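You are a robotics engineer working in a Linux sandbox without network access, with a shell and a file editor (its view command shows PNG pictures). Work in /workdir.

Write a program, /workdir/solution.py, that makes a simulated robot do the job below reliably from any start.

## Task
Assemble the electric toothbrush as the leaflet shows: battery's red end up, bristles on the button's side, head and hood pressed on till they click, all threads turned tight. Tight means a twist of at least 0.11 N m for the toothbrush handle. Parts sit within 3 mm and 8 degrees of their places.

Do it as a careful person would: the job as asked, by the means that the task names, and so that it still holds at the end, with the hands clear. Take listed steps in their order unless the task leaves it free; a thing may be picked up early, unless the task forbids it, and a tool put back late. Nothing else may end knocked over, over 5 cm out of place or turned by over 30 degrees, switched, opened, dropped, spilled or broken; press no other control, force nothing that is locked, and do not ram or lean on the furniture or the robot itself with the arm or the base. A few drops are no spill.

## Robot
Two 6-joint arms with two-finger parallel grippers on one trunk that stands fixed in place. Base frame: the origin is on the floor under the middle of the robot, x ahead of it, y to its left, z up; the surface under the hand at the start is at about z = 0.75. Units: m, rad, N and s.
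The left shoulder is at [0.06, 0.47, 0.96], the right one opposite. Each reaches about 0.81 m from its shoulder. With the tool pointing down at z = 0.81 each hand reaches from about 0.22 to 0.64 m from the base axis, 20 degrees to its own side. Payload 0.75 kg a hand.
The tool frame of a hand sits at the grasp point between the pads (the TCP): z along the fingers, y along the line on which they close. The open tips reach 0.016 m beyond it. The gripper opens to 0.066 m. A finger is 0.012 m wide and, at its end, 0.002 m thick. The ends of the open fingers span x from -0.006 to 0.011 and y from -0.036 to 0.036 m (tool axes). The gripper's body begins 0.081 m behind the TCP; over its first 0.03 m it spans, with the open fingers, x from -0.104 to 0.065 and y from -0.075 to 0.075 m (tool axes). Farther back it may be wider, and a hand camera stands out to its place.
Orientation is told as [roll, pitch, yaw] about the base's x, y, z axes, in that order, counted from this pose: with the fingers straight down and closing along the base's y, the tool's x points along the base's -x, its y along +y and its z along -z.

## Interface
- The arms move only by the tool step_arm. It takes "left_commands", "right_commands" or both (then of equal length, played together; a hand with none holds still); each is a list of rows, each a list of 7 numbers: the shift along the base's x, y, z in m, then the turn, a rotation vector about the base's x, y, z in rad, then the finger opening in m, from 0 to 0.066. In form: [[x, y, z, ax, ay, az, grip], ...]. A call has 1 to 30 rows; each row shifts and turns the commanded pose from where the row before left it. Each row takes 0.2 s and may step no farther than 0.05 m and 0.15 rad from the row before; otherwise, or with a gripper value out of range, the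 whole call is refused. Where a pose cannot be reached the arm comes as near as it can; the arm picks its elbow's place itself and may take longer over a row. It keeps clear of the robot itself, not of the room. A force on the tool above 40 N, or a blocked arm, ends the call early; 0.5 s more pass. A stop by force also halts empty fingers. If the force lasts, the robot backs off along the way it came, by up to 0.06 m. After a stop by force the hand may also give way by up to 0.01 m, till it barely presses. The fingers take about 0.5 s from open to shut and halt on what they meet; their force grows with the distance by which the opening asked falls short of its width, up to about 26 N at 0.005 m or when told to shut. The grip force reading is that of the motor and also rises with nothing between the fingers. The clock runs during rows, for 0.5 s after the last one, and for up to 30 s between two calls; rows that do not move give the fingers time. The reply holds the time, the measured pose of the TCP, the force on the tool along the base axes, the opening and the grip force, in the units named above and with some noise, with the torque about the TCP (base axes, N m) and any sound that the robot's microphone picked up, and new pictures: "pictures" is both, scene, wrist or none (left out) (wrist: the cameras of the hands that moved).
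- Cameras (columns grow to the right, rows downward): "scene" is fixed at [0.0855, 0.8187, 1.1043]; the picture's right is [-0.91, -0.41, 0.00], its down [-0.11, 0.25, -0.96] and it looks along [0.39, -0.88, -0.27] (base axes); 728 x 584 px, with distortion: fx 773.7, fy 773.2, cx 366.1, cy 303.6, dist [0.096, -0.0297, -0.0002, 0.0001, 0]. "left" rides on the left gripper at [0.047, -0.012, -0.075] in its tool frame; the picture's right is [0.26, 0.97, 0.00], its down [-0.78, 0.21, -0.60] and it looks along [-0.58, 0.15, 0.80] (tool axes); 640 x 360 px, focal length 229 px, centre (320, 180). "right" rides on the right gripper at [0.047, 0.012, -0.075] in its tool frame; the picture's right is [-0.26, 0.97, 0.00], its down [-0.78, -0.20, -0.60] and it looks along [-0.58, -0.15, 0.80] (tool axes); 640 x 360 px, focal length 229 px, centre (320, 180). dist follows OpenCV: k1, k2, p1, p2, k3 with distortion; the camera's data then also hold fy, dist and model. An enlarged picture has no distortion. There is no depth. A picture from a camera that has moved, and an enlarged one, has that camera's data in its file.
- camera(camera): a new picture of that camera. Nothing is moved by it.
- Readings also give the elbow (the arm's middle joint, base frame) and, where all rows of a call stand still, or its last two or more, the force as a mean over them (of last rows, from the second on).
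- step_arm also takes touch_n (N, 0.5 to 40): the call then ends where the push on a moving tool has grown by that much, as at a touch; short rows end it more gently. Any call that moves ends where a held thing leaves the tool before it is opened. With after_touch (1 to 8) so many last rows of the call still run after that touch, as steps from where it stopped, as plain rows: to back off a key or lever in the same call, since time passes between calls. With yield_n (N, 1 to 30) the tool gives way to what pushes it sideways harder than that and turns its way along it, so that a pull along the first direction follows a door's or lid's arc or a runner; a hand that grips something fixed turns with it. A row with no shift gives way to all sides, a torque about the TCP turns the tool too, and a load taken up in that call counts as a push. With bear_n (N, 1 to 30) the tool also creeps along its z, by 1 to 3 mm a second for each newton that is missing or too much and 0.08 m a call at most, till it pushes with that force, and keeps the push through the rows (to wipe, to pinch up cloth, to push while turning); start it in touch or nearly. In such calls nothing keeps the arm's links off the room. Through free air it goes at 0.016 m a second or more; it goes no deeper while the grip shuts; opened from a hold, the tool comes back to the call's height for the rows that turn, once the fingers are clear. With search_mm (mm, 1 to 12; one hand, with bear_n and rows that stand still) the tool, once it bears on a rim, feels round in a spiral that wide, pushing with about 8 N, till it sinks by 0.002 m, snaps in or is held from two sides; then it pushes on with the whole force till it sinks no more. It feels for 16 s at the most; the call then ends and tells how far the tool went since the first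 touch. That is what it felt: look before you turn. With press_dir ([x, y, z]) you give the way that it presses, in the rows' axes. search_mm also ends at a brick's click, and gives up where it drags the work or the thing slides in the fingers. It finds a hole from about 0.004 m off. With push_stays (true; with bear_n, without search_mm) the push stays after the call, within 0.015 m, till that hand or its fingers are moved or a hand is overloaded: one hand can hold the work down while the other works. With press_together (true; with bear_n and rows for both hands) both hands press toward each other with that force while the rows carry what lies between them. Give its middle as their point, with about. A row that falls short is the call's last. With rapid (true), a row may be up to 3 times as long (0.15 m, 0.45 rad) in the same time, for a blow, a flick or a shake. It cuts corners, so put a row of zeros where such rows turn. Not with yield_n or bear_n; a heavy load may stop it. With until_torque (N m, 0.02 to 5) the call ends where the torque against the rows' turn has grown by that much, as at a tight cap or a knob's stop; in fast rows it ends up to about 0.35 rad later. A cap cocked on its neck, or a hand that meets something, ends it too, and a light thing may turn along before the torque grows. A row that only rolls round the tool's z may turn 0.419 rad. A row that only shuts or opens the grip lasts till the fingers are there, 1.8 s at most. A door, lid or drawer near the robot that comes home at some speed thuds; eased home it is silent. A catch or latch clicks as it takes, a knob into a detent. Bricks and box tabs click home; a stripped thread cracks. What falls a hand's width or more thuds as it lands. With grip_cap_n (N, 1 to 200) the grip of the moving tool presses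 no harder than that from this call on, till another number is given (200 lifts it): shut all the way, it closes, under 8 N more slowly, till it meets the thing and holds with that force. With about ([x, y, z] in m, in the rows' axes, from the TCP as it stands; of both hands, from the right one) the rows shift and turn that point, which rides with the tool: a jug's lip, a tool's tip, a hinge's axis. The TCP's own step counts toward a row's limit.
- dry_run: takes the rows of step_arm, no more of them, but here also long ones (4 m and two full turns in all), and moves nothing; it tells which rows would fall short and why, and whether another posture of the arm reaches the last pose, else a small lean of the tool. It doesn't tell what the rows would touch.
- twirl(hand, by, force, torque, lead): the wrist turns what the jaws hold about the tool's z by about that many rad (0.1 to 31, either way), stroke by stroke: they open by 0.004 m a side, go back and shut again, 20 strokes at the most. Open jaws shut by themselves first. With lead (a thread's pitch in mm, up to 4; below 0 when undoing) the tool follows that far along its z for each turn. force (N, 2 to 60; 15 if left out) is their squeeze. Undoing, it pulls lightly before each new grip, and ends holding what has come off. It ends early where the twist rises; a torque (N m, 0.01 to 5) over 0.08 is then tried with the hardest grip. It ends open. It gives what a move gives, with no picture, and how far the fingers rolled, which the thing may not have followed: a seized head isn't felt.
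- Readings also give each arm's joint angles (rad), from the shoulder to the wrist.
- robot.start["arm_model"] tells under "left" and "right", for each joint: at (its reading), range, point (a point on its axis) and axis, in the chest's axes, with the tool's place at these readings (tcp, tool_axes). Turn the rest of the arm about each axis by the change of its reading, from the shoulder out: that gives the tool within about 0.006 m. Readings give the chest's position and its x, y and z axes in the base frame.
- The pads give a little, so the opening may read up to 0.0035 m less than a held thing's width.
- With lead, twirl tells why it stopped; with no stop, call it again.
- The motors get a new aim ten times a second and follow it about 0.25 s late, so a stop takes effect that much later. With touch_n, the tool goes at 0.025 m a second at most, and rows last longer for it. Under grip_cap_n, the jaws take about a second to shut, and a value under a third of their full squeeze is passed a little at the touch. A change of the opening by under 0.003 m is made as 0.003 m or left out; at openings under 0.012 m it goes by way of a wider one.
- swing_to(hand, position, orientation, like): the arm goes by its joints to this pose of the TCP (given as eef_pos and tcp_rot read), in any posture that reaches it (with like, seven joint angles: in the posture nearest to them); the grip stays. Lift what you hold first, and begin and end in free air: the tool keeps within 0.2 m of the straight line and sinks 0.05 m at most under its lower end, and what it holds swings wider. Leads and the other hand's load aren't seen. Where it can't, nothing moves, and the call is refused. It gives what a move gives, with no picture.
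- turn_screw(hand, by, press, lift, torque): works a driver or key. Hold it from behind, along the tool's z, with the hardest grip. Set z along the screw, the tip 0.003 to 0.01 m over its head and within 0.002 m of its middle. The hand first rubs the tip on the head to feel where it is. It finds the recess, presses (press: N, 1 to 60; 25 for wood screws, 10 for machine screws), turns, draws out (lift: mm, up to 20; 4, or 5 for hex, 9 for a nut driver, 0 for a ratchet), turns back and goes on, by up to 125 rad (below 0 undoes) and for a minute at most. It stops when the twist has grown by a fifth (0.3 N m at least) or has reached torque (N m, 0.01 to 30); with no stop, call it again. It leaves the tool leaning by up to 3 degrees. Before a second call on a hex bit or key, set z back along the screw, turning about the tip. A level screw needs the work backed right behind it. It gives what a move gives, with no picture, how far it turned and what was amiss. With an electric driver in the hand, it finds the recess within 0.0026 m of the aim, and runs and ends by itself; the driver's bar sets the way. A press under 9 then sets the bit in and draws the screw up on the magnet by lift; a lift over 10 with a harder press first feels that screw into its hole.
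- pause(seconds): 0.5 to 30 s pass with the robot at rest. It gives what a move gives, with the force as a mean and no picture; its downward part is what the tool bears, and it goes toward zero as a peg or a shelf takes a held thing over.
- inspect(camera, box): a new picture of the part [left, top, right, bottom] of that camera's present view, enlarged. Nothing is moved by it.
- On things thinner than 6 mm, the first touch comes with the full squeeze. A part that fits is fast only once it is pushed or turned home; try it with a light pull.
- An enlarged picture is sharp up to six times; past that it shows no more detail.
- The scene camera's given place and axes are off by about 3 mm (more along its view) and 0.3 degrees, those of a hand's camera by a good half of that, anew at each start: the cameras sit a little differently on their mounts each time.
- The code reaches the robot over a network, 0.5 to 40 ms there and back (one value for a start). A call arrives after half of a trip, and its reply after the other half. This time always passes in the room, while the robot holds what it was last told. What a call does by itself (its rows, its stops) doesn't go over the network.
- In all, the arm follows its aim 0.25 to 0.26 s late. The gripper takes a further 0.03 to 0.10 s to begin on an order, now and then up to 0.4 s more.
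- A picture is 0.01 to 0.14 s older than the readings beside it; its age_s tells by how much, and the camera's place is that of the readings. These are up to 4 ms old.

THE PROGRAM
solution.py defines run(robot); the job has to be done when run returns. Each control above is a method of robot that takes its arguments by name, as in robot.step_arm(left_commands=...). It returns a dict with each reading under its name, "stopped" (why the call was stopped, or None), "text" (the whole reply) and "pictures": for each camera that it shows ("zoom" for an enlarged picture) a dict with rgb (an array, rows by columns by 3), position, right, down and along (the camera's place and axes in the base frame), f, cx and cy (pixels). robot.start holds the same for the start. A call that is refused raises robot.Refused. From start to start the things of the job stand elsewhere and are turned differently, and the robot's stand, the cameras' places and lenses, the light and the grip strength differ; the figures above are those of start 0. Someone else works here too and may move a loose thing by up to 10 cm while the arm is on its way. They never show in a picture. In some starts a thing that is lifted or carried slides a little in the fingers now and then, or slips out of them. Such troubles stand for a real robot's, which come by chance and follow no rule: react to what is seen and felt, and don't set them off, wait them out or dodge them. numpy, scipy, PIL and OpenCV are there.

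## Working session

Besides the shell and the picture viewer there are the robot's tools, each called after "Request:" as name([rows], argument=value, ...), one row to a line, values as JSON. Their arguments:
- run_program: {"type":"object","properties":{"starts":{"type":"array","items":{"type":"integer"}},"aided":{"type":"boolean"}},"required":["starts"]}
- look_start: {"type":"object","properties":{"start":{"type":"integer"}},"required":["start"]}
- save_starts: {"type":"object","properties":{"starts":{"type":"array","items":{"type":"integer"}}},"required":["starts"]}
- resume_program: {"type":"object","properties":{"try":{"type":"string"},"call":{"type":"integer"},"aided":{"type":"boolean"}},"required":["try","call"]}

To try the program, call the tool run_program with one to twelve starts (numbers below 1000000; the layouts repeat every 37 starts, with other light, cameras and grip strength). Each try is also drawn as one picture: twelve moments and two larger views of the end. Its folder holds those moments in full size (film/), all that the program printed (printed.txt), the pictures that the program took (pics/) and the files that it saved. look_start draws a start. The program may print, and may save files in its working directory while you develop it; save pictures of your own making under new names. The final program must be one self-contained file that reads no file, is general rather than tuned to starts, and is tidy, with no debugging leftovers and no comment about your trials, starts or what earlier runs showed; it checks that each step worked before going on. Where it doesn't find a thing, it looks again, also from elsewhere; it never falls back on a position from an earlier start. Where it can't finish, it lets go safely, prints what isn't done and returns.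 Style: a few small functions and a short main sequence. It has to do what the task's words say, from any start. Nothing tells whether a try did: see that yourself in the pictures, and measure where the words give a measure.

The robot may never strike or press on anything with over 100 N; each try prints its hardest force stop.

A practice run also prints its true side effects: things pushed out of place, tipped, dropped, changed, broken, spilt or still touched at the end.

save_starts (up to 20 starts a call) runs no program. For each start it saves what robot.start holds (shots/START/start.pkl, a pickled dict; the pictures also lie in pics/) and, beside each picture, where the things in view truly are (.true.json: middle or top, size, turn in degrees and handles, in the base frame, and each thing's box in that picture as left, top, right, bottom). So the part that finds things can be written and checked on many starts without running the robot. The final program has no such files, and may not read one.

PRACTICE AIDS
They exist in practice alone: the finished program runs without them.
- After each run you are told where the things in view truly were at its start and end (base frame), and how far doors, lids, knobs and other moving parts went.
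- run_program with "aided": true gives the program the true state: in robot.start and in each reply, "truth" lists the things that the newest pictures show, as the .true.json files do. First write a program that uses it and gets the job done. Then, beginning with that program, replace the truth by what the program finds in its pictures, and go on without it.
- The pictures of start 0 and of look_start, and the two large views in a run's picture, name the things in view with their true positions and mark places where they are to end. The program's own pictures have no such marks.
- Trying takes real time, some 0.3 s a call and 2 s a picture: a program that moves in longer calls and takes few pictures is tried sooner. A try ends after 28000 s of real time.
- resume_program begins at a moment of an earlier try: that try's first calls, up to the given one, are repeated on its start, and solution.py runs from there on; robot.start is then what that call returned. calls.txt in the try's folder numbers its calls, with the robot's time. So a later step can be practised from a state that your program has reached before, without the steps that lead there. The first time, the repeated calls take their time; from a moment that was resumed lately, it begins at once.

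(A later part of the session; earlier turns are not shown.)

Request:
run_program(starts=[39,40,41,42,43,44,45,46,47,48,49,52], aided=true)

```text
start 39: the program ran to its end; ended at 48 s after 28 calls; force stops 0; side effects: none; picture: runs/011_start39/film.png
truly, at the start (base frame, m): toothbrush foot middle [0.48, 0.128, 0.768], turned -75.0 degrees; toothbrush battery middle [0.448, 0.239, 0.783], turned -152.0 degrees; colour ring middle [0.427, -0.014, 0.77], turned -74.0 degrees; toothbrush handle middle [0.538, 0.239, 0.763], turned -18.0 degrees; brush head middle [0.444, -0.072, 0.79], turned -74.0 degrees; toothbrush hood middle [0.434, -0.129, 0.77], turned 151.0 degrees; brush head board middle [0.444, -0.072, 0.762], turned -74.0 degrees; battery board middle [0.464, 0.293, 0.767], turned -95.0 degrees; toothbrush leaflet middle [0.656, 0.116, 0.883], turned -91.0 degrees; right desk drawer middle [0.49, 0.147, 0.649], slid to 0.0 (shut 0.0, open 0.35)
truly, at the end (base frame, m): toothbrush foot middle [0.48, 0.128, 0.768], turned -75.0 degrees; toothbrush battery middle [0.448, 0.239, 0.783], turned -152.0 degrees; colour ring middle [0.427, -0.014, 0.77], turned -74.0 degrees; toothbrush handle middle [0.538, 0.239, 0.763], turned -18.0 degrees; brush head middle [0.444, -0.072, 0.79], turned -74.0 degrees; toothbrush hood middle [0.434, -0.129, 0.77], turned 151.0 degrees; battery board middle [0.464, 0.293, 0.767], turned -95.0 degrees
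truly, parts that move: right desk drawer slides from 0 (shut) to 350 (open) mm: 0 at the start, 0 to 0 on the way, 0 at the end; left desk drawer slides from 0 (shut) to 350 (open) mm: 0 at the start, 0 to 0 on the way, 0 at the end; laptop lid turns from 0 (shut) to 135 (open) degrees: -0 at the start, -0 to -0 on the way, -0 at the end; sprayer button slides from 0 (shut) to 4 (open) mm: -0 at the start, -0 to -0 on the way, -0 at the end
[0.8, 0.61, 0.5, 0.6, 0.59, 0.53, 0.8, 0.63, 0.62, 0.63, 0.63, 0.58]
[0.7 0.8 2.4 4.1 2.  2.2][2.4 0.5 1.  2.6 9.9 1. ]

start 40: the program ran to its end; ended at 46 s after 28 calls; force stops 0; side effects: none; picture: runs/011_start40/film.png
truly, at the start (base frame, m): toothbrush foot middle [0.426, 0.099, 0.768], turned -104.0 degrees; toothbrush battery middle [0.436, 0.271, 0.783], turned 30.0 degrees; colour ring middle [0.402, 0.02, 0.77], turned -89.0 degrees; toothbrush handle middle [0.475, 0.217, 0.763], turned -101.0 degrees; brush head middle [0.403, -0.04, 0.79], turned -89.0 degrees; toothbrush hood middle [0.417, -0.167, 0.762], turned 175.0 degrees; brush head board middle [0.403, -0.04, 0.762], turned -89.0 degrees; battery board middle [0.388, 0.245, 0.767], turned -108.0 degrees; toothbrush leaflet middle [0.614, 0.075, 0.883], turned -90.0 degrees; hand soap pump middle [0.776, -0.086, 0.937], slid to -0.0 (shut 0.0, open 0.013)
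truly, at the end (base frame, m): toothbrush foot middle [0.426, 0.099, 0.768], turned -104.0 degrees; toothbrush battery middle [0.436, 0.271, 0.783], turned 30.0 degrees; colour ring middle [0.402, 0.02, 0.77], turned -89.0 degrees; toothbrush handle middle [0.475, 0.217, 0.763], turned -101.0 degrees; brush head middle [0.403, -0.04, 0.79], turned -89.0 degrees; toothbrush hood middle [0.417, -0.167, 0.762], turned 175.0 degrees; battery board middle [0.388, 0.245, 0.767], turned -108.0 degrees
truly, parts that move: hand soap pump slides from 0 (shut) to 13 (open) mm: -0 at the start, -0 to -0 on the way, -0 at the end; right desk drawer slides from 0 (shut) to 350 (open) mm: 0 at the start, 0 to 0 on the way, 0 at the end
[0.83, 0.7, 0.64, 0.66, 0.63, 0.64, 0.78, 0.64, 0.66, 0.71, 0.7, 0.63]
[2.8 1.  0.6 1.9 7.8 2.6][1.8 2.1 1.2 6.2 5.  1.6]

start 41: the program ran to its end; ended at 40 s after 27 calls; force stops 0; side effects: none; picture: runs/011_start41/film.png
truly, at the start (base frame, m): toothbrush foot middle [0.5, 0.147, 0.768], turned -79.0 degrees; toothbrush battery middle [0.448, 0.22, 0.775], turned -171.0 degrees; colour ring middle [0.489, -0.011, 0.77], turned -102.0 degrees; toothbrush handle middle [0.444, 0.366, 0.771], turned -78.0 degrees; brush head middle [0.476, -0.07, 0.79], turned -102.0 degrees; toothbrush hood middle [0.59, -0.175, 0.762], turned -43.0 degrees; brush head board middle [0.477, -0.07, 0.762], turned -102.0 degrees; battery board middle [0.47, 0.3, 0.767], turned -90.0 degrees; toothbrush leaflet middle [0.665, 0.14, 0.883], turned -90.0 degrees; right desk drawer middle [0.49, 0.147, 0.649], slid to 0.0 (shut 0.0, open 0.35)
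truly, at the end (base frame, m): toothbrush foot middle [0.5, 0.147, 0.768], turned -79.0 degrees; toothbrush battery middle [0.448, 0.22, 0.775], turned -171.0 degrees; colour ring middle [0.489, -0.011, 0.77], turned -102.0 degrees; toothbrush handle middle [0.444, 0.366, 0.771], turned -78.0 degrees; brush head middle [0.476, -0.07, 0.79], turned -102.0 degrees; toothbrush hood middle [0.59, -0.175, 0.762], turned -43.0 degrees; battery board middle [0.47, 0.3, 0.767], turned -90.0 degrees
truly, parts that move: right desk drawer slides from 0 (shut) to 350 (open) mm: 0 at the start, 0 to 0 on the way, 0 at the end; left desk drawer slides from 0 (shut) to 350 (open) mm: 0 at the start, 0 to 0 on the way, 0 at the end; hand soap pump slides from 0 (shut) to 13 (open) mm: -0 at the start, -0 to -0 on the way, -0 at the end; sprayer button slides from 0 (shut) to 4 (open) mm: -0 at the start, -0 to -0 on the way, -0 at the end
[0.81, 0.64, 0.65, 0.57, 0.62, 0.61, 0.7, 0.52, 0.51, 0.48, 0.55, 0.51]
[2.  0.5 2.  2.  6.1 2.4][1.  0.9 0.4 4.  1.8 1.2]

start 42: the program crashed; ended at 12 s after 9 calls; force stops 0; side effects: none; picture: runs/011_start42/film.png
truly, at the start (base frame, m): toothbrush foot middle [0.369, -0.039, 0.768], turned -75.0 degrees; toothbrush battery middle [0.357, 0.152, 0.783], turned 74.0 degrees; colour ring middle [0.384, -0.124, 0.77], turned -90.0 degrees; toothbrush handle middle [0.33, 0.083, 0.771], turned -3.0 degrees; brush head middle [0.383, -0.184, 0.79], turned -90.0 degrees; toothbrush hood middle [0.299, -0.263, 0.762], turned -7.0 degrees; toothbrush leaflet middle [0.549, 0.005, 0.883], turned -87.0 degrees; battery board middle [0.359, 0.145, 0.767], turned -85.0 degrees; brush head board middle [0.384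, -0.184, 0.762], turned -90.0 degrees; hand soap pump middle [0.726, -0.186, 0.937], slid to -0.0 (shut 0.0, open 0.013); hand soap bottle collar middle [0.734, -0.193, 0.836], turned -132.0 degrees; pointed cap middle [0.727, -0.065, 0.841], turned -90.0 degrees; hand soap bottle middle [0.734, -0.193, 0.828], turned -132.0 degrees; round cap middle [0.733, -0.099, 0.829], turned -82.0 degrees; saline bottle middle [0.727, -0.065, 0.787], turned -90.0 degrees; cooling lotion bottle middle [0.733, -0.099, 0.788], turned -82.0 degrees
truly, at the end (base frame, m): toothbrush foot middle [0.369, -0.039, 0.768], turned -75.0 degrees; toothbrush battery middle [0.357, 0.152, 0.783], turned 74.0 degrees; colour ring middle [0.384, -0.124, 0.77], turned -90.0 degrees; toothbrush handle middle [0.33, 0.083, 0.771], turned -3.0 degrees; brush head middle [0.383, -0.184, 0.79], turned -90.0 degrees; toothbrush hood middle [0.299, -0.263, 0.762], turned -7.0 degrees; battery board middle [0.359, 0.145, 0.767], turned -85.0 degrees; brush head board middle [0.384, -0.184, 0.762], turned -90.0 degrees; hand soap pump middle [0.726, -0.186, 0.937], slid to -0.0 (shut 0.0, open 0.013); hand soap bottle collar middle [0.734, -0.193, 0.836], turned -132.0 degrees; toothbrush leaflet middle [0.549, 0.005, 0.883], turned -87.0 degrees; hand soap bottle middle [0.734, -0.193, 0.828], turned -132.0 degrees
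truly, parts that move: hand soap pump slides from 0 (shut) to 13 (open) mm: -0 at the start, -0 to -0 on the way, -0 at the end
Traceback (most recent call last):
  File "solution.py", line 617, in act
    self.note(getattr(self.robot, control)(**arguments))
              ~~~~~~~~~~~~~~~~~~~~~~~~~~~~^^^^^^^^^^^^^
Refused: it found no way there; nothing moved

During handling of the above exception, another exception occurred:

Traceback (most recent call last):
  File "solution.py", line 953, in run
    bench=Bench(robot); views=survey(bench); print(ALL)
                              ~~~~~~^^^^^^^
  File "solution.py", line 901, in survey
    for _ in scan(bench, arm, 5):
             ~~~~^^^^^^^^^^^^^^^
  File "solution.py", line 889, in scan
    bench.travel(arm, q[best])
    ~~~~~~~~~~~~^^^^^^^^^^^^^^
  File "solution.py", line 801, in travel
    arm.swing(q)
    ~~~~~~~~~^^^
  File "solution.py", line 636, in swing
    self.act("swing_to", hand=self.side, position=self.aim[:3, 3].tolist(), like=np.insert(aim, 2, 0).tolist(),
    ~~~~~~~~^^^^^^^^^^^^^^^^^^^^^^^^^^^^^^^^^^^^^^^^^^^^^^^^^^^^^^^^^^^^^^^^^^^^^^^^^^^^^^^^^^^^^^^^^^^^^^^^^^^
  File "solution.py", line 619, in act
    raise Mishap(f"the {self.side} arm refused a move: {refusal}")
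<run_path>.Mishap: the left arm refused a move: it found no way there; nothing moved

start 43: the program crashed; ended at 33 s after 24 calls; force stops 0; side effects: none; picture: runs/011_start43/film.png
truly, at the start (base frame, m): toothbrush foot middle [0.416, 0.066, 0.768], turned -87.0 degrees; toothbrush battery middle [0.42, 0.248, 0.775], turned 124.0 degrees; colour ring middle [0.38, -0.049, 0.77], turned -111.0 degrees; toothbrush handle middle [0.324, 0.226, 0.771], turned -83.0 degrees; brush head middle [0.358, -0.105, 0.79], turned -111.0 degrees; toothbrush hood middle [0.36, -0.164, 0.77], turned 152.0 degrees; brush head board middle [0.359, -0.105, 0.762], turned -111.0 degrees; battery board middle [0.359, 0.259, 0.767], turned -93.0 degrees; toothbrush leaflet middle [0.553, 0.02, 0.883], turned -91.0 degrees
truly, at the end (base frame, m): toothbrush foot middle [0.416, 0.066, 0.768], turned -87.0 degrees; toothbrush battery middle [0.42, 0.248, 0.775], turned 124.0 degrees; colour ring middle [0.38, -0.049, 0.77], turned -111.0 degrees; toothbrush handle middle [0.324, 0.226, 0.771], turned -83.0 degrees; brush head middle [0.358, -0.105, 0.79], turned -111.0 degrees; toothbrush hood middle [0.36, -0.164, 0.77], turned 152.0 degrees; battery board middle [0.359, 0.259, 0.767], turned -93.0 degrees; toothbrush leaflet middle [0.553, 0.02, 0.883], turned -91.0 degrees; brush head board middle [0.359, -0.105, 0.762], turned -111.0 degrees; pointed cap middle [0.727, 0.035, 0.841], turned -90.0 degrees; saline bottle middle [0.727, 0.035, 0.787], turned -90.0 degrees; round cap middle [0.734, 0.0, 0.829], turned -82.0 degrees
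truly, parts that move: right desk drawer slides from 0 (shut) to 350 (open) mm: 0 at the start, 0 to 0 on the way, 0 at the end
Traceback (most recent call last):
  File "solution.py", line 617, in act
    self.note(getattr(self.robot, control)(**arguments))
              ~~~~~~~~~~~~~~~~~~~~~~~~~~~~^^^^^^^^^^^^^
Refused: it found no way there; nothing moved

During handling of the above exception, another exception occurred:

Traceback (most recent call last):
  File "solution.py", line 953, in run
    bench=Bench(robot); views=survey(bench); print(ALL)
                              ~~~~~~^^^^^^^
  File "solution.py", line 901, in survey
    for _ in scan(bench, arm, 5):
             ~~~~^^^^^^^^^^^^^^^
  File "solution.py", line 889, in scan
    bench.travel(arm, q[best])
    ~~~~~~~~~~~~^^^^^^^^^^^^^^
  File "solution.py", line 801, in travel
    arm.swing(q)
    ~~~~~~~~~^^^
  File "solution.py", line 636, in swing
    self.act("swing_to", hand=self.side, position=self.aim[:3, 3].tolist(), like=np.insert(aim, 2, 0).tolist(),
    ~~~~~~~~^^^^^^^^^^^^^^^^^^^^^^^^^^^^^^^^^^^^^^^^^^^^^^^^^^^^^^^^^^^^^^^^^^^^^^^^^^^^^^^^^^^^^^^^^^^^^^^^^^^
  File "solution.py", line 619, in act
    raise Mishap(f"the {self.side} arm refused a move: {refusal}")
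<run_path>.Mishap: the right arm refused a move: it found no way there; nothing moved

start 44: the program ran to its end; ended at 42 s after 27 calls; force stops 0; side effects: none; picture: runs/011_start44/film.png
truly, at the start (base frame, m): toothbrush foot middle [0.443, 0.164, 0.768], turned -86.0 degrees; toothbrush battery middle [0.37, 0.334, 0.775], turned 123.0 degrees; colour ring middle [0.397, 0.032, 0.77], turned -82.0 degrees; toothbrush handle middle [0.468, 0.259, 0.77], turned -67.0 degrees; brush head middle [0.405, -0.027, 0.79], turned -82.0 degrees; toothbrush hood middle [0.414, -0.087, 0.8], turned -82.0 degrees; brush head board middle [0.405, -0.027, 0.762], turned -82.0 degrees; battery board middle [0.42, 0.3, 0.767], turned -90.0 degrees; toothbrush leaflet middle [0.615, 0.14, 0.883], turned -90.0 degrees
truly, at the end (base frame, m): toothbrush foot middle [0.443, 0.164, 0.768], turned -86.0 degrees; toothbrush battery middle [0.37, 0.334, 0.775], turned 123.0 degrees; colour ring middle [0.397, 0.032, 0.77], turned -82.0 degrees; toothbrush handle middle [0.468, 0.259, 0.77], turned -67.0 degrees; brush head middle [0.405, -0.027, 0.79], turned -82.0 degrees; toothbrush hood middle [0.414, -0.087, 0.8], turned -82.0 degrees; battery board middle [0.42, 0.3, 0.767], turned -90.0 degrees
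truly, parts that move: left desk drawer slides from 0 (shut) to 350 (open) mm: 0 at the start, 0 to 0 on the way, 0 at the end; right desk drawer slides from 0 (shut) to 350 (open) mm: 0 at the start, 0 to 0 on the way, 0 at the end; hand soap pump slides from 0 (shut) to 13 (open) mm: -0 at the start, -0 to -0 on the way, -0 at the end
[0.83, 0.58, 0.66, 0.59, 0.21, 0.63, 0.82, 0.6, 0.56, 0.52, 0.57, 0.51]
[1.5 1.1 0.6 2.3 3.2 0.6][1.8 1.1 0.9 2.4 6.5 1.2]

start 45: the program crashed; ended at 14 s after 12 calls; force stops 0; side effects: none; picture: runs/011_start45/film.png
truly, at the start (base frame, m): toothbrush foot middle [0.389, 0.067, 0.768], turned -78.0 degrees; toothbrush battery middle [0.399, 0.116, 0.757], turned -114.0 degrees; colour ring middle [0.341, -0.047, 0.77], turned -75.0 degrees; toothbrush handle middle [0.258, 0.177, 0.763], turned -127.0 degrees; brush head middle [0.355, -0.105, 0.79], turned -75.0 degrees; toothbrush hood middle [0.371, -0.163, 0.8], turned -75.0 degrees; battery board middle [0.372, 0.26, 0.767], turned -97.0 degrees; brush head board middle [0.356, -0.105, 0.762], turned -75.0 degrees; toothbrush leaflet middle [0.552, 0.05, 0.883], turned -88.0 degrees
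truly, at the end (base frame, m): toothbrush foot middle [0.389, 0.067, 0.768], turned -78.0 degrees; toothbrush battery middle [0.399, 0.116, 0.757], turned -114.0 degrees; colour ring middle [0.341, -0.047, 0.77], turned -75.0 degrees; toothbrush handle middle [0.258, 0.177, 0.763], turned -127.0 degrees; brush head middle [0.355, -0.105, 0.79], turned -75.0 degrees; toothbrush hood middle [0.371, -0.163, 0.8], turned -75.0 degrees; brush head board middle [0.356, -0.105, 0.762], turned -75.0 degrees; toothbrush leaflet middle [0.552, 0.05, 0.883], turned -88.0 degrees; right desk drawer middle [0.39, 0.097, 0.649], slid to 0.0 (shut 0.0, open 0.35); battery board middle [0.372, 0.26, 0.767], turned -97.0 degrees
truly, parts that move: right desk drawer slides from 0 (shut) to 350 (open) mm: 0 at the start, 0 to 0 on the way, 0 at the end
Traceback (most recent call last):
  File "solution.py", line 617, in act
    self.note(getattr(self.robot, control)(**arguments))
              ~~~~~~~~~~~~~~~~~~~~~~~~~~~~^^^^^^^^^^^^^
Refused: it found no way there; nothing moved

During handling of the above exception, another exception occurred:

Traceback (most recent call last):
  File "solution.py", line 953, in run
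    bench=Bench(robot); views=survey(bench); print(ALL)
                              ~~~~~~^^^^^^^
  File "solution.py", line 901, in survey
    for _ in scan(bench, arm, 5):
             ~~~~^^^^^^^^^^^^^^^
  File "solution.py", line 889, in scan
    bench.travel(arm, q[best])
    ~~~~~~~~~~~~^^^^^^^^^^^^^^
  File "solution.py", line 801, in travel
    arm.swing(q)
    ~~~~~~~~~^^^
  File "solution.py", line 636, in swing
    self.act("swing_to", hand=self.side, position=self.aim[:3, 3].tolist(), like=np.insert(aim, 2, 0).tolist(),
    ~~~~~~~~^^^^^^^^^^^^^^^^^^^^^^^^^^^^^^^^^^^^^^^^^^^^^^^^^^^^^^^^^^^^^^^^^^^^^^^^^^^^^^^^^^^^^^^^^^^^^^^^^^^
  File "solution.py", line 619, in act
    raise Mishap(f"the {self.side} arm refused a move: {refusal}")
<run_path>.Mishap: the left arm refused a move: it found no way there; nothing moved

start 46: the program crashed; ended at 8 s after 7 calls; force stops 0; side effects: none; picture: runs/011_start46/film.png
truly, at the start (base frame, m): toothbrush foot middle [0.368, 0.104, 0.768], turned -90.0 degrees; toothbrush battery middle [0.286, 0.323, 0.783], turned 41.0 degrees; colour ring middle [0.32, -0.003, 0.77], turned -91.0 degrees; toothbrush handle middle [0.369, 0.314, 0.763], turned 23.0 degrees; brush head middle [0.319, -0.063, 0.79], turned -91.0 degrees; toothbrush hood middle [0.297, -0.107, 0.77], turned 43.0 degrees; brush head board middle [0.319, -0.063, 0.762], turned -91.0 degrees; toothbrush leaflet middle [0.506, 0.124, 0.883], turned -92.0 degrees; battery board middle [0.308, 0.274, 0.767], turned -62.0 degrees; hand soap pump middle [0.676, -0.086, 0.937], slid to -0.0 (shut 0.0, open 0.013); hand soap bottle collar middle [0.684, -0.093, 0.836], turned -132.0 degrees; hand soap bottle middle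 [0.684, -0.093, 0.828], turned -132.0 degrees; round cap middle [0.684, 0.0, 0.829], turned -82.0 degrees; cooling lotion bottle middle [0.684, 0.0, 0.788], turned -82.0 degrees; saline bottle middle [0.677, 0.035, 0.787], turned -90.0 degrees
truly, at the end (base frame, m): toothbrush foot middle [0.368, 0.104, 0.768], turned -90.0 degrees; toothbrush battery middle [0.286, 0.323, 0.783], turned 41.0 degrees; colour ring middle [0.32, -0.003, 0.77], turned -91.0 degrees; toothbrush handle middle [0.369, 0.314, 0.763], turned 23.0 degrees; brush head middle [0.319, -0.063, 0.79], turned -91.0 degrees; toothbrush hood middle [0.297, -0.107, 0.77], turned 43.0 degrees; toothbrush leaflet middle [0.506, 0.124, 0.883], turned -92.0 degrees; battery board middle [0.308, 0.274, 0.767], turned -62.0 degrees; brush head board middle [0.319, -0.063, 0.762], turned -91.0 degrees; hand soap pump middle [0.676, -0.086, 0.937], slid to -0.0 (shut 0.0, open 0.013); hand soap bottle collar middle [0.684, -0.093, 0.836], turned -132.0 degrees; hand soap bottle middle [0.684, -0.093, 0.828], turned -132.0 degrees; round cap middle [0.684, 0.0, 0.829], turned -82.0 degrees; saline bottle middle [0.677, 0.035, 0.787], turned -90.0 degrees; cooling lotion bottle middle [0.684, 0.0, 0.788], turned -82.0 degrees; crumpled tissue middle [0.572, 0.419, 0.757], its own corners [[0.505, 0.432, 0.76], [0.558, 0.355, 0.758], [0.638, 0.399, 0.756], [0.603, 0.486, 0.755]], 74% lying open
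truly, parts that move: hand soap pump slides from 0 (shut) to 13 (open) mm: -0 at the start, -0 to -0 on the way, -0 at the end
Traceback (most recent call last):
  File "solution.py", line 617, in act
    self.note(getattr(self.robot, control)(**arguments))
              ~~~~~~~~~~~~~~~~~~~~~~~~~~~~^^^^^^^^^^^^^
Refused: it found no way there; nothing moved

During handling of the above exception, another exception occurred:

Traceback (most recent call last):
  File "solution.py", line 953, in run
    bench=Bench(robot); views=survey(bench); print(ALL)
                              ~~~~~~^^^^^^^
  File "solution.py", line 901, in survey
    for _ in scan(bench, arm, 5):
             ~~~~^^^^^^^^^^^^^^^
  File "solution.py", line 889, in scan
    bench.travel(arm, q[best])
    ~~~~~~~~~~~~^^^^^^^^^^^^^^
  File "solution.py", line 801, in travel
    arm.swing(q)
    ~~~~~~~~~^^^
  File "solution.py", line 636, in swing
    self.act("swing_to", hand=self.side, position=self.aim[:3, 3].tolist(), like=np.insert(aim, 2, 0).tolist(),
    ~~~~~~~~^^^^^^^^^^^^^^^^^^^^^^^^^^^^^^^^^^^^^^^^^^^^^^^^^^^^^^^^^^^^^^^^^^^^^^^^^^^^^^^^^^^^^^^^^^^^^^^^^^^
  File "solution.py", line 619, in act
    raise Mishap(f"the {self.side} arm refused a move: {refusal}")
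<run_path>.Mishap: the left arm refused a move: it found no way there; nothing moved

start 47: the program ran to its end; ended at 39 s after 27 calls; force stops 0; side effects: none; picture: runs/011_start47/film.png
truly, at the start (base frame, m): toothbrush foot middle [0.475, -0.017, 0.768], turned -73.0 degrees; toothbrush battery middle [0.471, 0.138, 0.783], turned -104.0 degrees; colour ring middle [0.452, -0.143, 0.77], turned -81.0 degrees; toothbrush handle middle [0.396, -0.01, 0.763], turned -114.0 degrees; brush head middle [0.461, -0.202, 0.79], turned -81.0 degrees; toothbrush hood middle [0.428, -0.247, 0.77], turned 127.0 degrees; battery board middle [0.431, 0.162, 0.767], turned -82.0 degrees; brush head board middle [0.462, -0.202, 0.762], turned -81.0 degrees; toothbrush leaflet middle [0.633, -0.05, 0.883], turned -90.0 degrees; right desk drawer middle [0.49, -0.003, 0.649], slid to 0.0 (shut 0.0, open 0.35)
truly, at the end (base frame, m): toothbrush foot middle [0.475, -0.017, 0.768], turned -73.0 degrees; toothbrush battery middle [0.471, 0.138, 0.783], turned -104.0 degrees; colour ring middle [0.452, -0.143, 0.77], turned -81.0 degrees; toothbrush handle middle [0.396, -0.01, 0.763], turned -114.0 degrees; brush head middle [0.461, -0.202, 0.79], turned -81.0 degrees; toothbrush hood middle [0.428, -0.247, 0.77], turned 127.0 degrees; brush head board middle [0.462, -0.202, 0.762], turned -81.0 degrees
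truly, parts that move: right desk drawer slides from 0 (shut) to 350 (open) mm: 0 at the start, 0 to 0 on the way, 0 at the end; left desk drawer slides from 0 (shut) to 350 (open) mm: 0 at the start, 0 to 0 on the way, 0 at the end
[0.68, 0.48, 0.48, 0.46, 0.5, 0.49, 0.69, 0.52, 0.5, 0.48, 0.47, 0.54]
[1.3 2.  2.8 5.1 7.7 2.6][2.3 0.9 2.4 3.6 3.5 4. ]

start 48: the program crashed; ended at 4 s after 5 calls; force stops 0; side effects: none; picture: runs/011_start48/film.png
truly, at the start (base frame, m): toothbrush foot middle [0.549, 0.203, 0.768], turned -86.0 degrees; toothbrush battery middle [0.489, 0.377, 0.783], turned -85.0 degrees; colour ring middle [0.476, 0.092, 0.77], turned -75.0 degrees; toothbrush handle middle [0.517, 0.31, 0.771], turned -172.0 degrees; brush head middle [0.491, 0.034, 0.79], turned -75.0 degrees; toothbrush hood middle [0.494, -0.056, 0.77], turned 30.0 degrees; brush head board middle [0.491, 0.034, 0.762], turned -75.0 degrees; battery board middle [0.501, 0.347, 0.767], turned -98.0 degrees; toothbrush leaflet middle [0.695, 0.172, 0.883], turned -87.0 degrees; right desk drawer middle [0.54, 0.197, 0.649], slid to 0.0 (shut 0.0, open 0.35)
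truly, at the end (base frame, m): toothbrush foot middle [0.549, 0.203, 0.768], turned -86.0 degrees; toothbrush battery middle [0.489, 0.377, 0.783], turned -85.0 degrees; colour ring middle [0.476, 0.092, 0.77], turned -75.0 degrees; toothbrush handle middle [0.517, 0.31, 0.771], turned -172.0 degrees; brush head middle [0.491, 0.034, 0.79], turned -75.0 degrees; toothbrush hood middle [0.494, -0.056, 0.77], turned 30.0 degrees; brush head board middle [0.491, 0.034, 0.762], turned -75.0 degrees; battery board middle [0.501, 0.347, 0.767], turned -98.0 degrees; toothbrush leaflet middle [0.695, 0.172, 0.883], turned -87.0 degrees; right desk drawer middle [0.54, 0.197, 0.649], slid to 0.0 (shut 0.0, open 0.35)
truly, parts that move: right desk drawer slides from 0 (shut) to 350 (open) mm: 0 at the start, 0 to 0 on the way, 0 at the end
Traceback (most recent call last):
  File "solution.py", line 617, in act
    self.note(getattr(self.robot, control)(**arguments))
              ~~~~~~~~~~~~~~~~~~~~~~~~~~~~^^^^^^^^^^^^^
Refused: it found no way there; nothing moved

During handling of the above exception, another exception occurred:

Traceback (most recent call last):
  File "solution.py", line 953, in run
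    bench=Bench(robot); views=survey(bench); print(ALL)
                              ~~~~~~^^^^^^^
  File "solution.py", line 901, in survey
    for _ in scan(bench, arm, 5):
             ~~~~^^^^^^^^^^^^^^^
  File "solution.py", line 889, in scan
    bench.travel(arm, q[best])
    ~~~~~~~~~~~~^^^^^^^^^^^^^^
  File "solution.py", line 801, in travel
    arm.swing(q)
    ~~~~~~~~~^^^
  File "solution.py", line 636, in swing
    self.act("swing_to", hand=self.side, position=self.aim[:3, 3].tolist(), like=np.insert(aim, 2, 0).tolist(),
    ~~~~~~~~^^^^^^^^^^^^^^^^^^^^^^^^^^^^^^^^^^^^^^^^^^^^^^^^^^^^^^^^^^^^^^^^^^^^^^^^^^^^^^^^^^^^^^^^^^^^^^^^^^^
  File "solution.py", line 619, in act
    raise Mishap(f"the {self.side} arm refused a move: {refusal}")
<run_path>.Mishap: the left arm refused a move: it found no way there; nothing moved

start 49: the program ran to its end; ended at 41 s after 29 calls; force stops 0; side effects: none; picture: runs/011_start49/film.png
truly, at the start (base frame, m): toothbrush foot middle [0.515, -0.012, 0.768], turned -79.0 degrees; toothbrush battery middle [0.429, 0.125, 0.783], turned -31.0 degrees; colour ring middle [0.474, -0.092, 0.77], turned -94.0 degrees; toothbrush handle middle [0.481, 0.13, 0.771], turned -130.0 degrees; brush head middle [0.469, -0.152, 0.79], turned -94.0 degrees; toothbrush hood middle [0.507, -0.153, 0.77], turned -111.0 degrees; battery board middle [0.461, 0.14, 0.767], turned -118.0 degrees; brush head board middle [0.47, -0.152, 0.762], turned -94.0 degrees; toothbrush leaflet middle [0.665, -0.01, 0.883], turned -90.0 degrees; right desk drawer middle [0.49, -0.003, 0.649], slid to 0.0 (shut 0.0, open 0.35)
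truly, at the end (base frame, m): toothbrush foot middle [0.515, -0.012, 0.768], turned -79.0 degrees; toothbrush battery middle [0.429, 0.125, 0.783], turned -31.0 degrees; colour ring middle [0.474, -0.092, 0.77], turned -94.0 degrees; toothbrush handle middle [0.481, 0.13, 0.771], turned -130.0 degrees; brush head middle [0.469, -0.152, 0.79], turned -94.0 degrees; toothbrush hood middle [0.507, -0.153, 0.77], turned -111.0 degrees
truly, parts that move: right desk drawer slides from 0 (shut) to 350 (open) mm: 0 at the start, 0 to 0 on the way, 0 at the end
[0.81, 0.62, 0.65, 0.59, 0.63, 0.6, 0.81, 0.57, 0.63, 0.63, 0.64, 0.57]
[0.6 0.6 0.3 1.8 0.6 1.2][1.  1.3 2.2 1.9 4.6 1.4]

start 52: the program ran to its end; ended at 44 s after 27 calls; force stops 0; side effects: none; picture: runs/011_start52/film.png
truly, at the start (base frame, m): toothbrush foot middle [0.435, 0.048, 0.768], turned -86.0 degrees; toothbrush battery middle [0.467, 0.122, 0.775], turned 140.0 degrees; colour ring middle [0.431, -0.054, 0.77], turned -84.0 degrees; toothbrush handle middle [0.286, 0.186, 0.763], turned -161.0 degrees; brush head middle [0.437, -0.114, 0.79], turned -84.0 degrees; toothbrush hood middle [0.412, -0.151, 0.77], turned 16.0 degrees; battery board middle [0.431, 0.216, 0.767], turned -88.0 degrees; brush head board middle [0.438, -0.114, 0.762], turned -84.0 degrees; toothbrush leaflet middle [0.608, 0.07, 0.883], turned -91.0 degrees; right desk drawer middle [0.44, 0.047, 0.649], slid to 0.0 (shut 0.0, open 0.35)
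truly, at the end (base frame, m): toothbrush foot middle [0.435, 0.048, 0.768], turned -86.0 degrees; toothbrush battery middle [0.467, 0.122, 0.775], turned 140.0 degrees; colour ring middle [0.431, -0.054, 0.77], turned -84.0 degrees; toothbrush handle middle [0.286, 0.186, 0.763], turned -161.0 degrees; brush head middle [0.437, -0.114, 0.79], turned -84.0 degrees; toothbrush hood middle [0.412, -0.151, 0.77], turned 16.0 degrees; battery board middle [0.431, 0.216, 0.767], turned -88.0 degrees
truly, parts that move: right desk drawer slides from 0 (shut) to 350 (open) mm: 0 at the start, 0 to 0 on the way, 0 at the end; left desk drawer slides from 0 (shut) to 350 (open) mm: 0 at the start, 0 to 0 on the way, 0 at the end; hand soap pump slides from 0 (shut) to 13 (open) mm: -0 at the start, -0 to -0 on the way, -0 at the end
[0.82, 0.6, 0.58, 0.55, 0.59, 0.54, 0.78, 0.64, 0.62, 0.6, 0.63, 0.62]
[2.5 1.1 1.2 6.7 3.7 3.3][1.7 0.7 0.6 1.6 4.6 3.9]
```

```bash
cd /workdir && wc -l src/*.py dev/*.py && cat src/a_geom.py src/b_shapes.py
```

```text
  116 src/a_geom.py
  137 src/b_shapes.py
  185 src/c_vision.py
   53 src/d_kin.py
  198 src/e_arm.py
  162 src/f_bench.py
   61 src/h_survey.py
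   32 dev/dbg.py
   49 dev/e1.py
   15 dev/e2.py
   35 dev/e3.py
   44 dev/e4.py
   18 dev/e5.py
   12 dev/e6.py
   31 dev/m2.py
   35 dev/m3.py
   18 dev/m4.py
   15 dev/m5.py
   93 dev/meas.py
   13 dev/t.py
 1322 total
import cv2
import numpy as np
from scipy.spatial.transform import Rotation

MM = 1e-3
DEG = np.pi / 180
X, Y, Z = np.eye(3)
DESK = 0.75
RNG = np.random.default_rng(0)


class Mishap(Exception):
    """Something went otherwise than planned."""


# ---------------------------------------------------------------- geometry

def norm(v):
    return np.linalg.norm(v, axis=-1)


def unit(v):
    v = np.asarray(v, float)
    return v / (norm(v)[..., None] + 1e-12)


def turn(rotvec):
    return Rotation.from_rotvec(rotvec).as_matrix()


def rotvec(R):
    return Rotation.from_matrix(R).as_rotvec()


def across(v, axis):
    return v - (v * axis).sum(-1, keepdims=True) * axis


def wrap(a):
    return (a + np.pi) % (2 * np.pi) - np.pi


def heading(a):
    return np.stack([np.cos(a), np.sin(a), 0 * a], -1)


def bearing(v):
    return np.arctan2(v[..., 1], v[..., 0])


def angle(a, b):
    return np.arccos(np.clip((unit(a) * unit(b)).sum(-1), -1, 1))


def arc(a, b):
    """The shortest rotation that takes direction a to direction b."""
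    return turn(unit(np.cross(a, b)) * angle(a, b))


def pose(p=(0, 0, 0), R=np.eye(3)):
    p, R = np.asarray(p, float), np.asarray(R, float)
    T = np.zeros(np.broadcast_shapes(p.shape[:-1], R.shape[:-2]) + (4, 4))
    T[..., :3, :3], T[..., :3, 3], T[..., 3, 3] = R, p, 1
    return T


def moved(T, shift):
    return pose(shift) @ T


def lift(height):
    return pose(Z * height * MM)


def spin(axis, angles):
    angles = np.asarray(angles, float)
    return turn(angles.reshape(-1, 1) * axis).reshape(angles.shape + (3, 3))


def spun(T, angles):
    """T turned round its own z."""
    return T @ pose(R=spin(Z, angles))


def along(p, axis):
    """Poses at p whose z is the given axis."""
    z = unit(axis)
    x = unit(np.cross(np.where(np.abs(z[..., 2:]) > 0.9, Y, Z), z))
    return pose(p, np.stack([x, np.cross(z, x), z], -1))


def inv(T):
    return np.linalg.inv(T)


def place(T, points):
    return np.asarray(points) @ np.swapaxes(T[..., :3, :3], -1, -2) + (
        T[..., :3, 3] if np.ndim(points) == 1 else T[..., None, :3, 3])


def spot(T, height=0.0):
    """The point of a pose's z axis at that height."""
    return T[..., :3, 3] + height * T[..., :3, 2]


def nudge(T, step, about):
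    """T shifted by step[:3] and turned by step[3:] about a point."""
    R = turn(step[..., 3:])
    return pose(about + step[..., :3] - R @ about, R) @ T


def offset(A, B, about):
    """The step for which nudge(B, step, about) is A."""
    D = A @ inv(B)
    return np.r_[place(D, about) - about, rotvec(D[:3, :3])]


# ----------------------------------------------- shapes (given in millimetres)
# Each gives its outline as seen from an eye, tells what it hides, and lists its
# solids: pose, half sizes, and the radius by which they are rounded about z.

class Lathe:
    """A turned solid round z, with its profile and visible rims as (height, radius)."""

    def __init__(self, profile, rims, gap):
        self.profile, self.rims, self.gap = np.array(profile) * MM, np.array(rims) * MM, gap * MM
        self.walls = [(*a, *b) for a, b in zip(self.profile, self.profile[1:]) if b[0] - a[0] > 2.5 * MM]
        self.solids = [(pose(Z * (z0 + z1) / 2), Z * (z1 - z0 + MM) / 2, max(r0, r1))
                       for z0, r0, z1, r1 in self.walls]
        self.height, self.radius = self.profile.max(0)

    def outline(self, eye, coarse):
        rho, phi = norm(eye[:, :2]), bearing(eye)
        parts = []
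        for z0, r0, z1, r1 in self.walls:
            k = (r0 + (r1 - r0) / (z1 - z0) * (eye[:, 2] - z0)) / (rho + 1e-9)
            t = midpoints((z1 - z0) / (self.gap * coarse) + 1)[:, None]
            for side in (1, -1):
                out = heading(phi + side * np.arccos(np.clip(k, -1, 1)))[:, None]
                run = out * (r1 - r0) + Z * (z1 - z0)
                parts.append((out * r0 + Z * z0 + t * run, unit(run) + 0 * t,
                              np.repeat(np.abs(k)[:, None] < 1, len(t), 1)))
        for z, r in self.rims:
            out = heading(phi[:, None] + 2 * np.pi * midpoints(max(8, 2 * np.pi * r / (self.gap * coarse))))
            parts.append((out * r + Z * z, np.cross(Z, out), np.ones(out.shape[:2], bool)))
        return joined(parts)

    def hides(self, points, eye):
        d = eye[:, None] - points
        hidden = np.zeros(points.shape[:2], bool)
        for z, r in self.profile:
            t = (z - points[..., 2]) / (d[..., 2] + 1e-12)
            miss = np.hypot(points[..., 0] + t * d[..., 0], points[..., 1] + t * d[..., 1])
            hidden |= (t > 1e-5) & (t < 1) & (miss < r - 0.1 * MM)
        t = -(points[..., :2] * d[..., :2]).sum(-1) / ((d[..., :2] ** 2).sum(-1) + 1e-12)
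        nearest = points + np.clip(t, 0, 1)[..., None] * d
        wall = np.interp(nearest[..., 2], *self.profile.T, left=0, right=0)
        return hidden | (t > 1e-4) & (norm(nearest[..., :2]) < 0.97 * wall)


class Lines:
    """Straight edges (from, to, the side from which they are seen) on an optional box."""

    def __init__(self, edges, gap, box=None):
        self.edges = [(np.array(a) * MM, np.array(b) * MM, np.array(n, float)) for a, b, n in edges]
        self.gap = gap * MM
        self.solids = [(pose(np.array(box[0]) * MM, spin(X, box[2])), np.array(box[1]) * MM, 0)] if box else []

    def outline(self, eye, coarse):
        parts = []
        for a, b, side in self.edges:
            points = a + midpoints(norm(b - a) / (self.gap * coarse) + 1)[:, None] * (b - a) + 0 * eye[:, None]
            parts.append((points, 0 * points + unit(b - a), (eye[:, None] - points) @ side >= 0))
        return joined(parts)

    def hides(self, points, eye):
        return np.zeros(points.shape[:2], bool)


class Group:
    """Several shapes, each with its pose."""

    def __init__(self, members, height=0, radius=0):
        self.members, self.height, self.radius = members, height * MM, radius * MM
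        self.solids = [(T @ P, half, r) for shape, T in members for P, half, r in shape.solids]

    def outline(self, eye, coarse):
        parts = []
        for shape, T in self.members:
            points, tangents, seen = shape.outline(place(inv(T), eye), coarse)
            parts.append((place(T, points), tangents @ T[:3, :3].T, seen))
        return joined(parts)

    def hides(self, points, eye):
        return np.any([shape.hides(place(inv(T), points), place(inv(T), eye)) for shape, T in self.members], 0)


def midpoints(count):
    return (np.arange(int(count)) + 0.5) / int(count)


def joined(parts):
    return [np.concatenate(a, 1) for a in zip(*parts)]


def board(a, b, pegs):
    corners = [(a, b), (-a, b), (-a, -b), (a, -b)]
    edges = []
    for p, q in zip(corners, corners[1:] + corners[:1]):
        out = unit([p[0] + q[0], p[1] + q[1], 0])
        edges += [((*p, 7), (*q, 7), -out), ((*p, 0.5), (*q, 0.5), out)]
    plank = Lines(edges, 2.5, ((0, 0, 4), (a, b, 4), 0))
    return Group([(plank, pose())] + [(Lathe(profile, profile + rims, 2.5), pose(X * x * MM))
                                      for x, profile, rims in pegs], 8, a)


def leaflet():
    def on_face(x, up, behind=0):
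        return np.array([x, -94.3, 2.7]) + spin(X, -30 * DEG) @ (0, behind, up)

    rows = [((-w, up), (w, up)) for w, up in ((210, 0), (200, 7), (200, 139), (200, 270.5), (210, 301.5))]
    columns = [((x, 7), (x, 270.5)) for x in (-200.5, -100.5, 0, 100.5, 200.5)]
    sides = [((x, 0), (x, 301.5)) for x in (-210, 210)]
    edges = [(on_face(*a), on_face(*b), (0, -0.87, 0.5)) for a, b in rows + columns + sides]
    return Group([(Lines(edges, 8, (on_face(0, 150, 50), (211, 50, 153), -30 * DEG)), pose())], 265, 210)


def brush_head():
    stem = Lathe([(0, 6.65), (9.5, 6.35), (30.5, 3.3), (43, 2.6)], [(0, 6.65)], 0.8)
    plate = Lines([((x, 2, 48), (x, 2, 60), (0, 0, 0)) for x in (-6, 6)], 0.8, ((0, -2, 53), (6, 6.5, 11), 0))
    return Group([(stem, pose()), (plate, pose())], 64, 6.65)


SHAPES = {
    "leaflet": leaflet(),
    "battery board": board(70, 40, [(35, [(8, 7.2), (31, 7.2), (34, 4.2)], []),
                                    (-35, [(8, 10.1), (19.5, 10.1)], [(19.5, 7.6)])]),
    "head board": board(95, 40, [(60, [(8, 9.6), (20, 9.6), (24, 5.6)], []), (-60, [(8, 7), (16, 7)], [])]),
    "foot": Lathe([(0.7, 17.45), (24, 13.85), (24, 10.45), (35.1, 10.45), (36, 9.6)],
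                  [(0.7, 17.45), (24, 13.85), (24, 10.45), (36, 9.6), (36, 8.3)], 1.2),
    "battery": Lathe([(0.5, 7.1), (48, 7.1), (48.5, 6.5), (48.5, 2.75), (50, 2.75)],
                     [(0.5, 7.1), (37, 7.1), (48, 7.1), (50, 2.75)], 1),
    "handle": Lathe([(0, 13.85), (25, 13.9), (50, 13.55), (75, 12.05), (75, 9.85), (82, 9.85), (83, 8.9),
                     (83, 5), (89, 5), (90, 4), (90, 1.55), (107.5, 1.55)],
                    [(0, 13.85), (75, 12.05), (75, 9.85), (82, 9.85), (83, 5), (89, 5)], 1.4),
    "ring": Lathe([(0, 8.25), (7.8, 8.25)], [(0, 8.25), (7.8, 8.25), (7.8, 6.1)], 0.7),
    "head": brush_head(),
    "hood": Lathe([(0, 12), (82.4, 12), (84, 10.5)], [(0, 12), (82.4, 12), (84, 10.5)], 1.4),
}
OPEN_FINGERS = Lines([((a[0], side * a[1], a[2]), (b[0], side * b[1], b[2]), (0, 0, 0))
                      for side in (1, -1) for a, b in (((8.84, 32.44, 14.58), (-0.6, 32.44, 14.5)),
                                                       ((-0.6, 32.44, 14.5), (-14.85, 36.32, -25.5)),
                                                       ((8.84, 34.86, 14.58), (12.61, 42.28, -3.42)))], 0.7)
```

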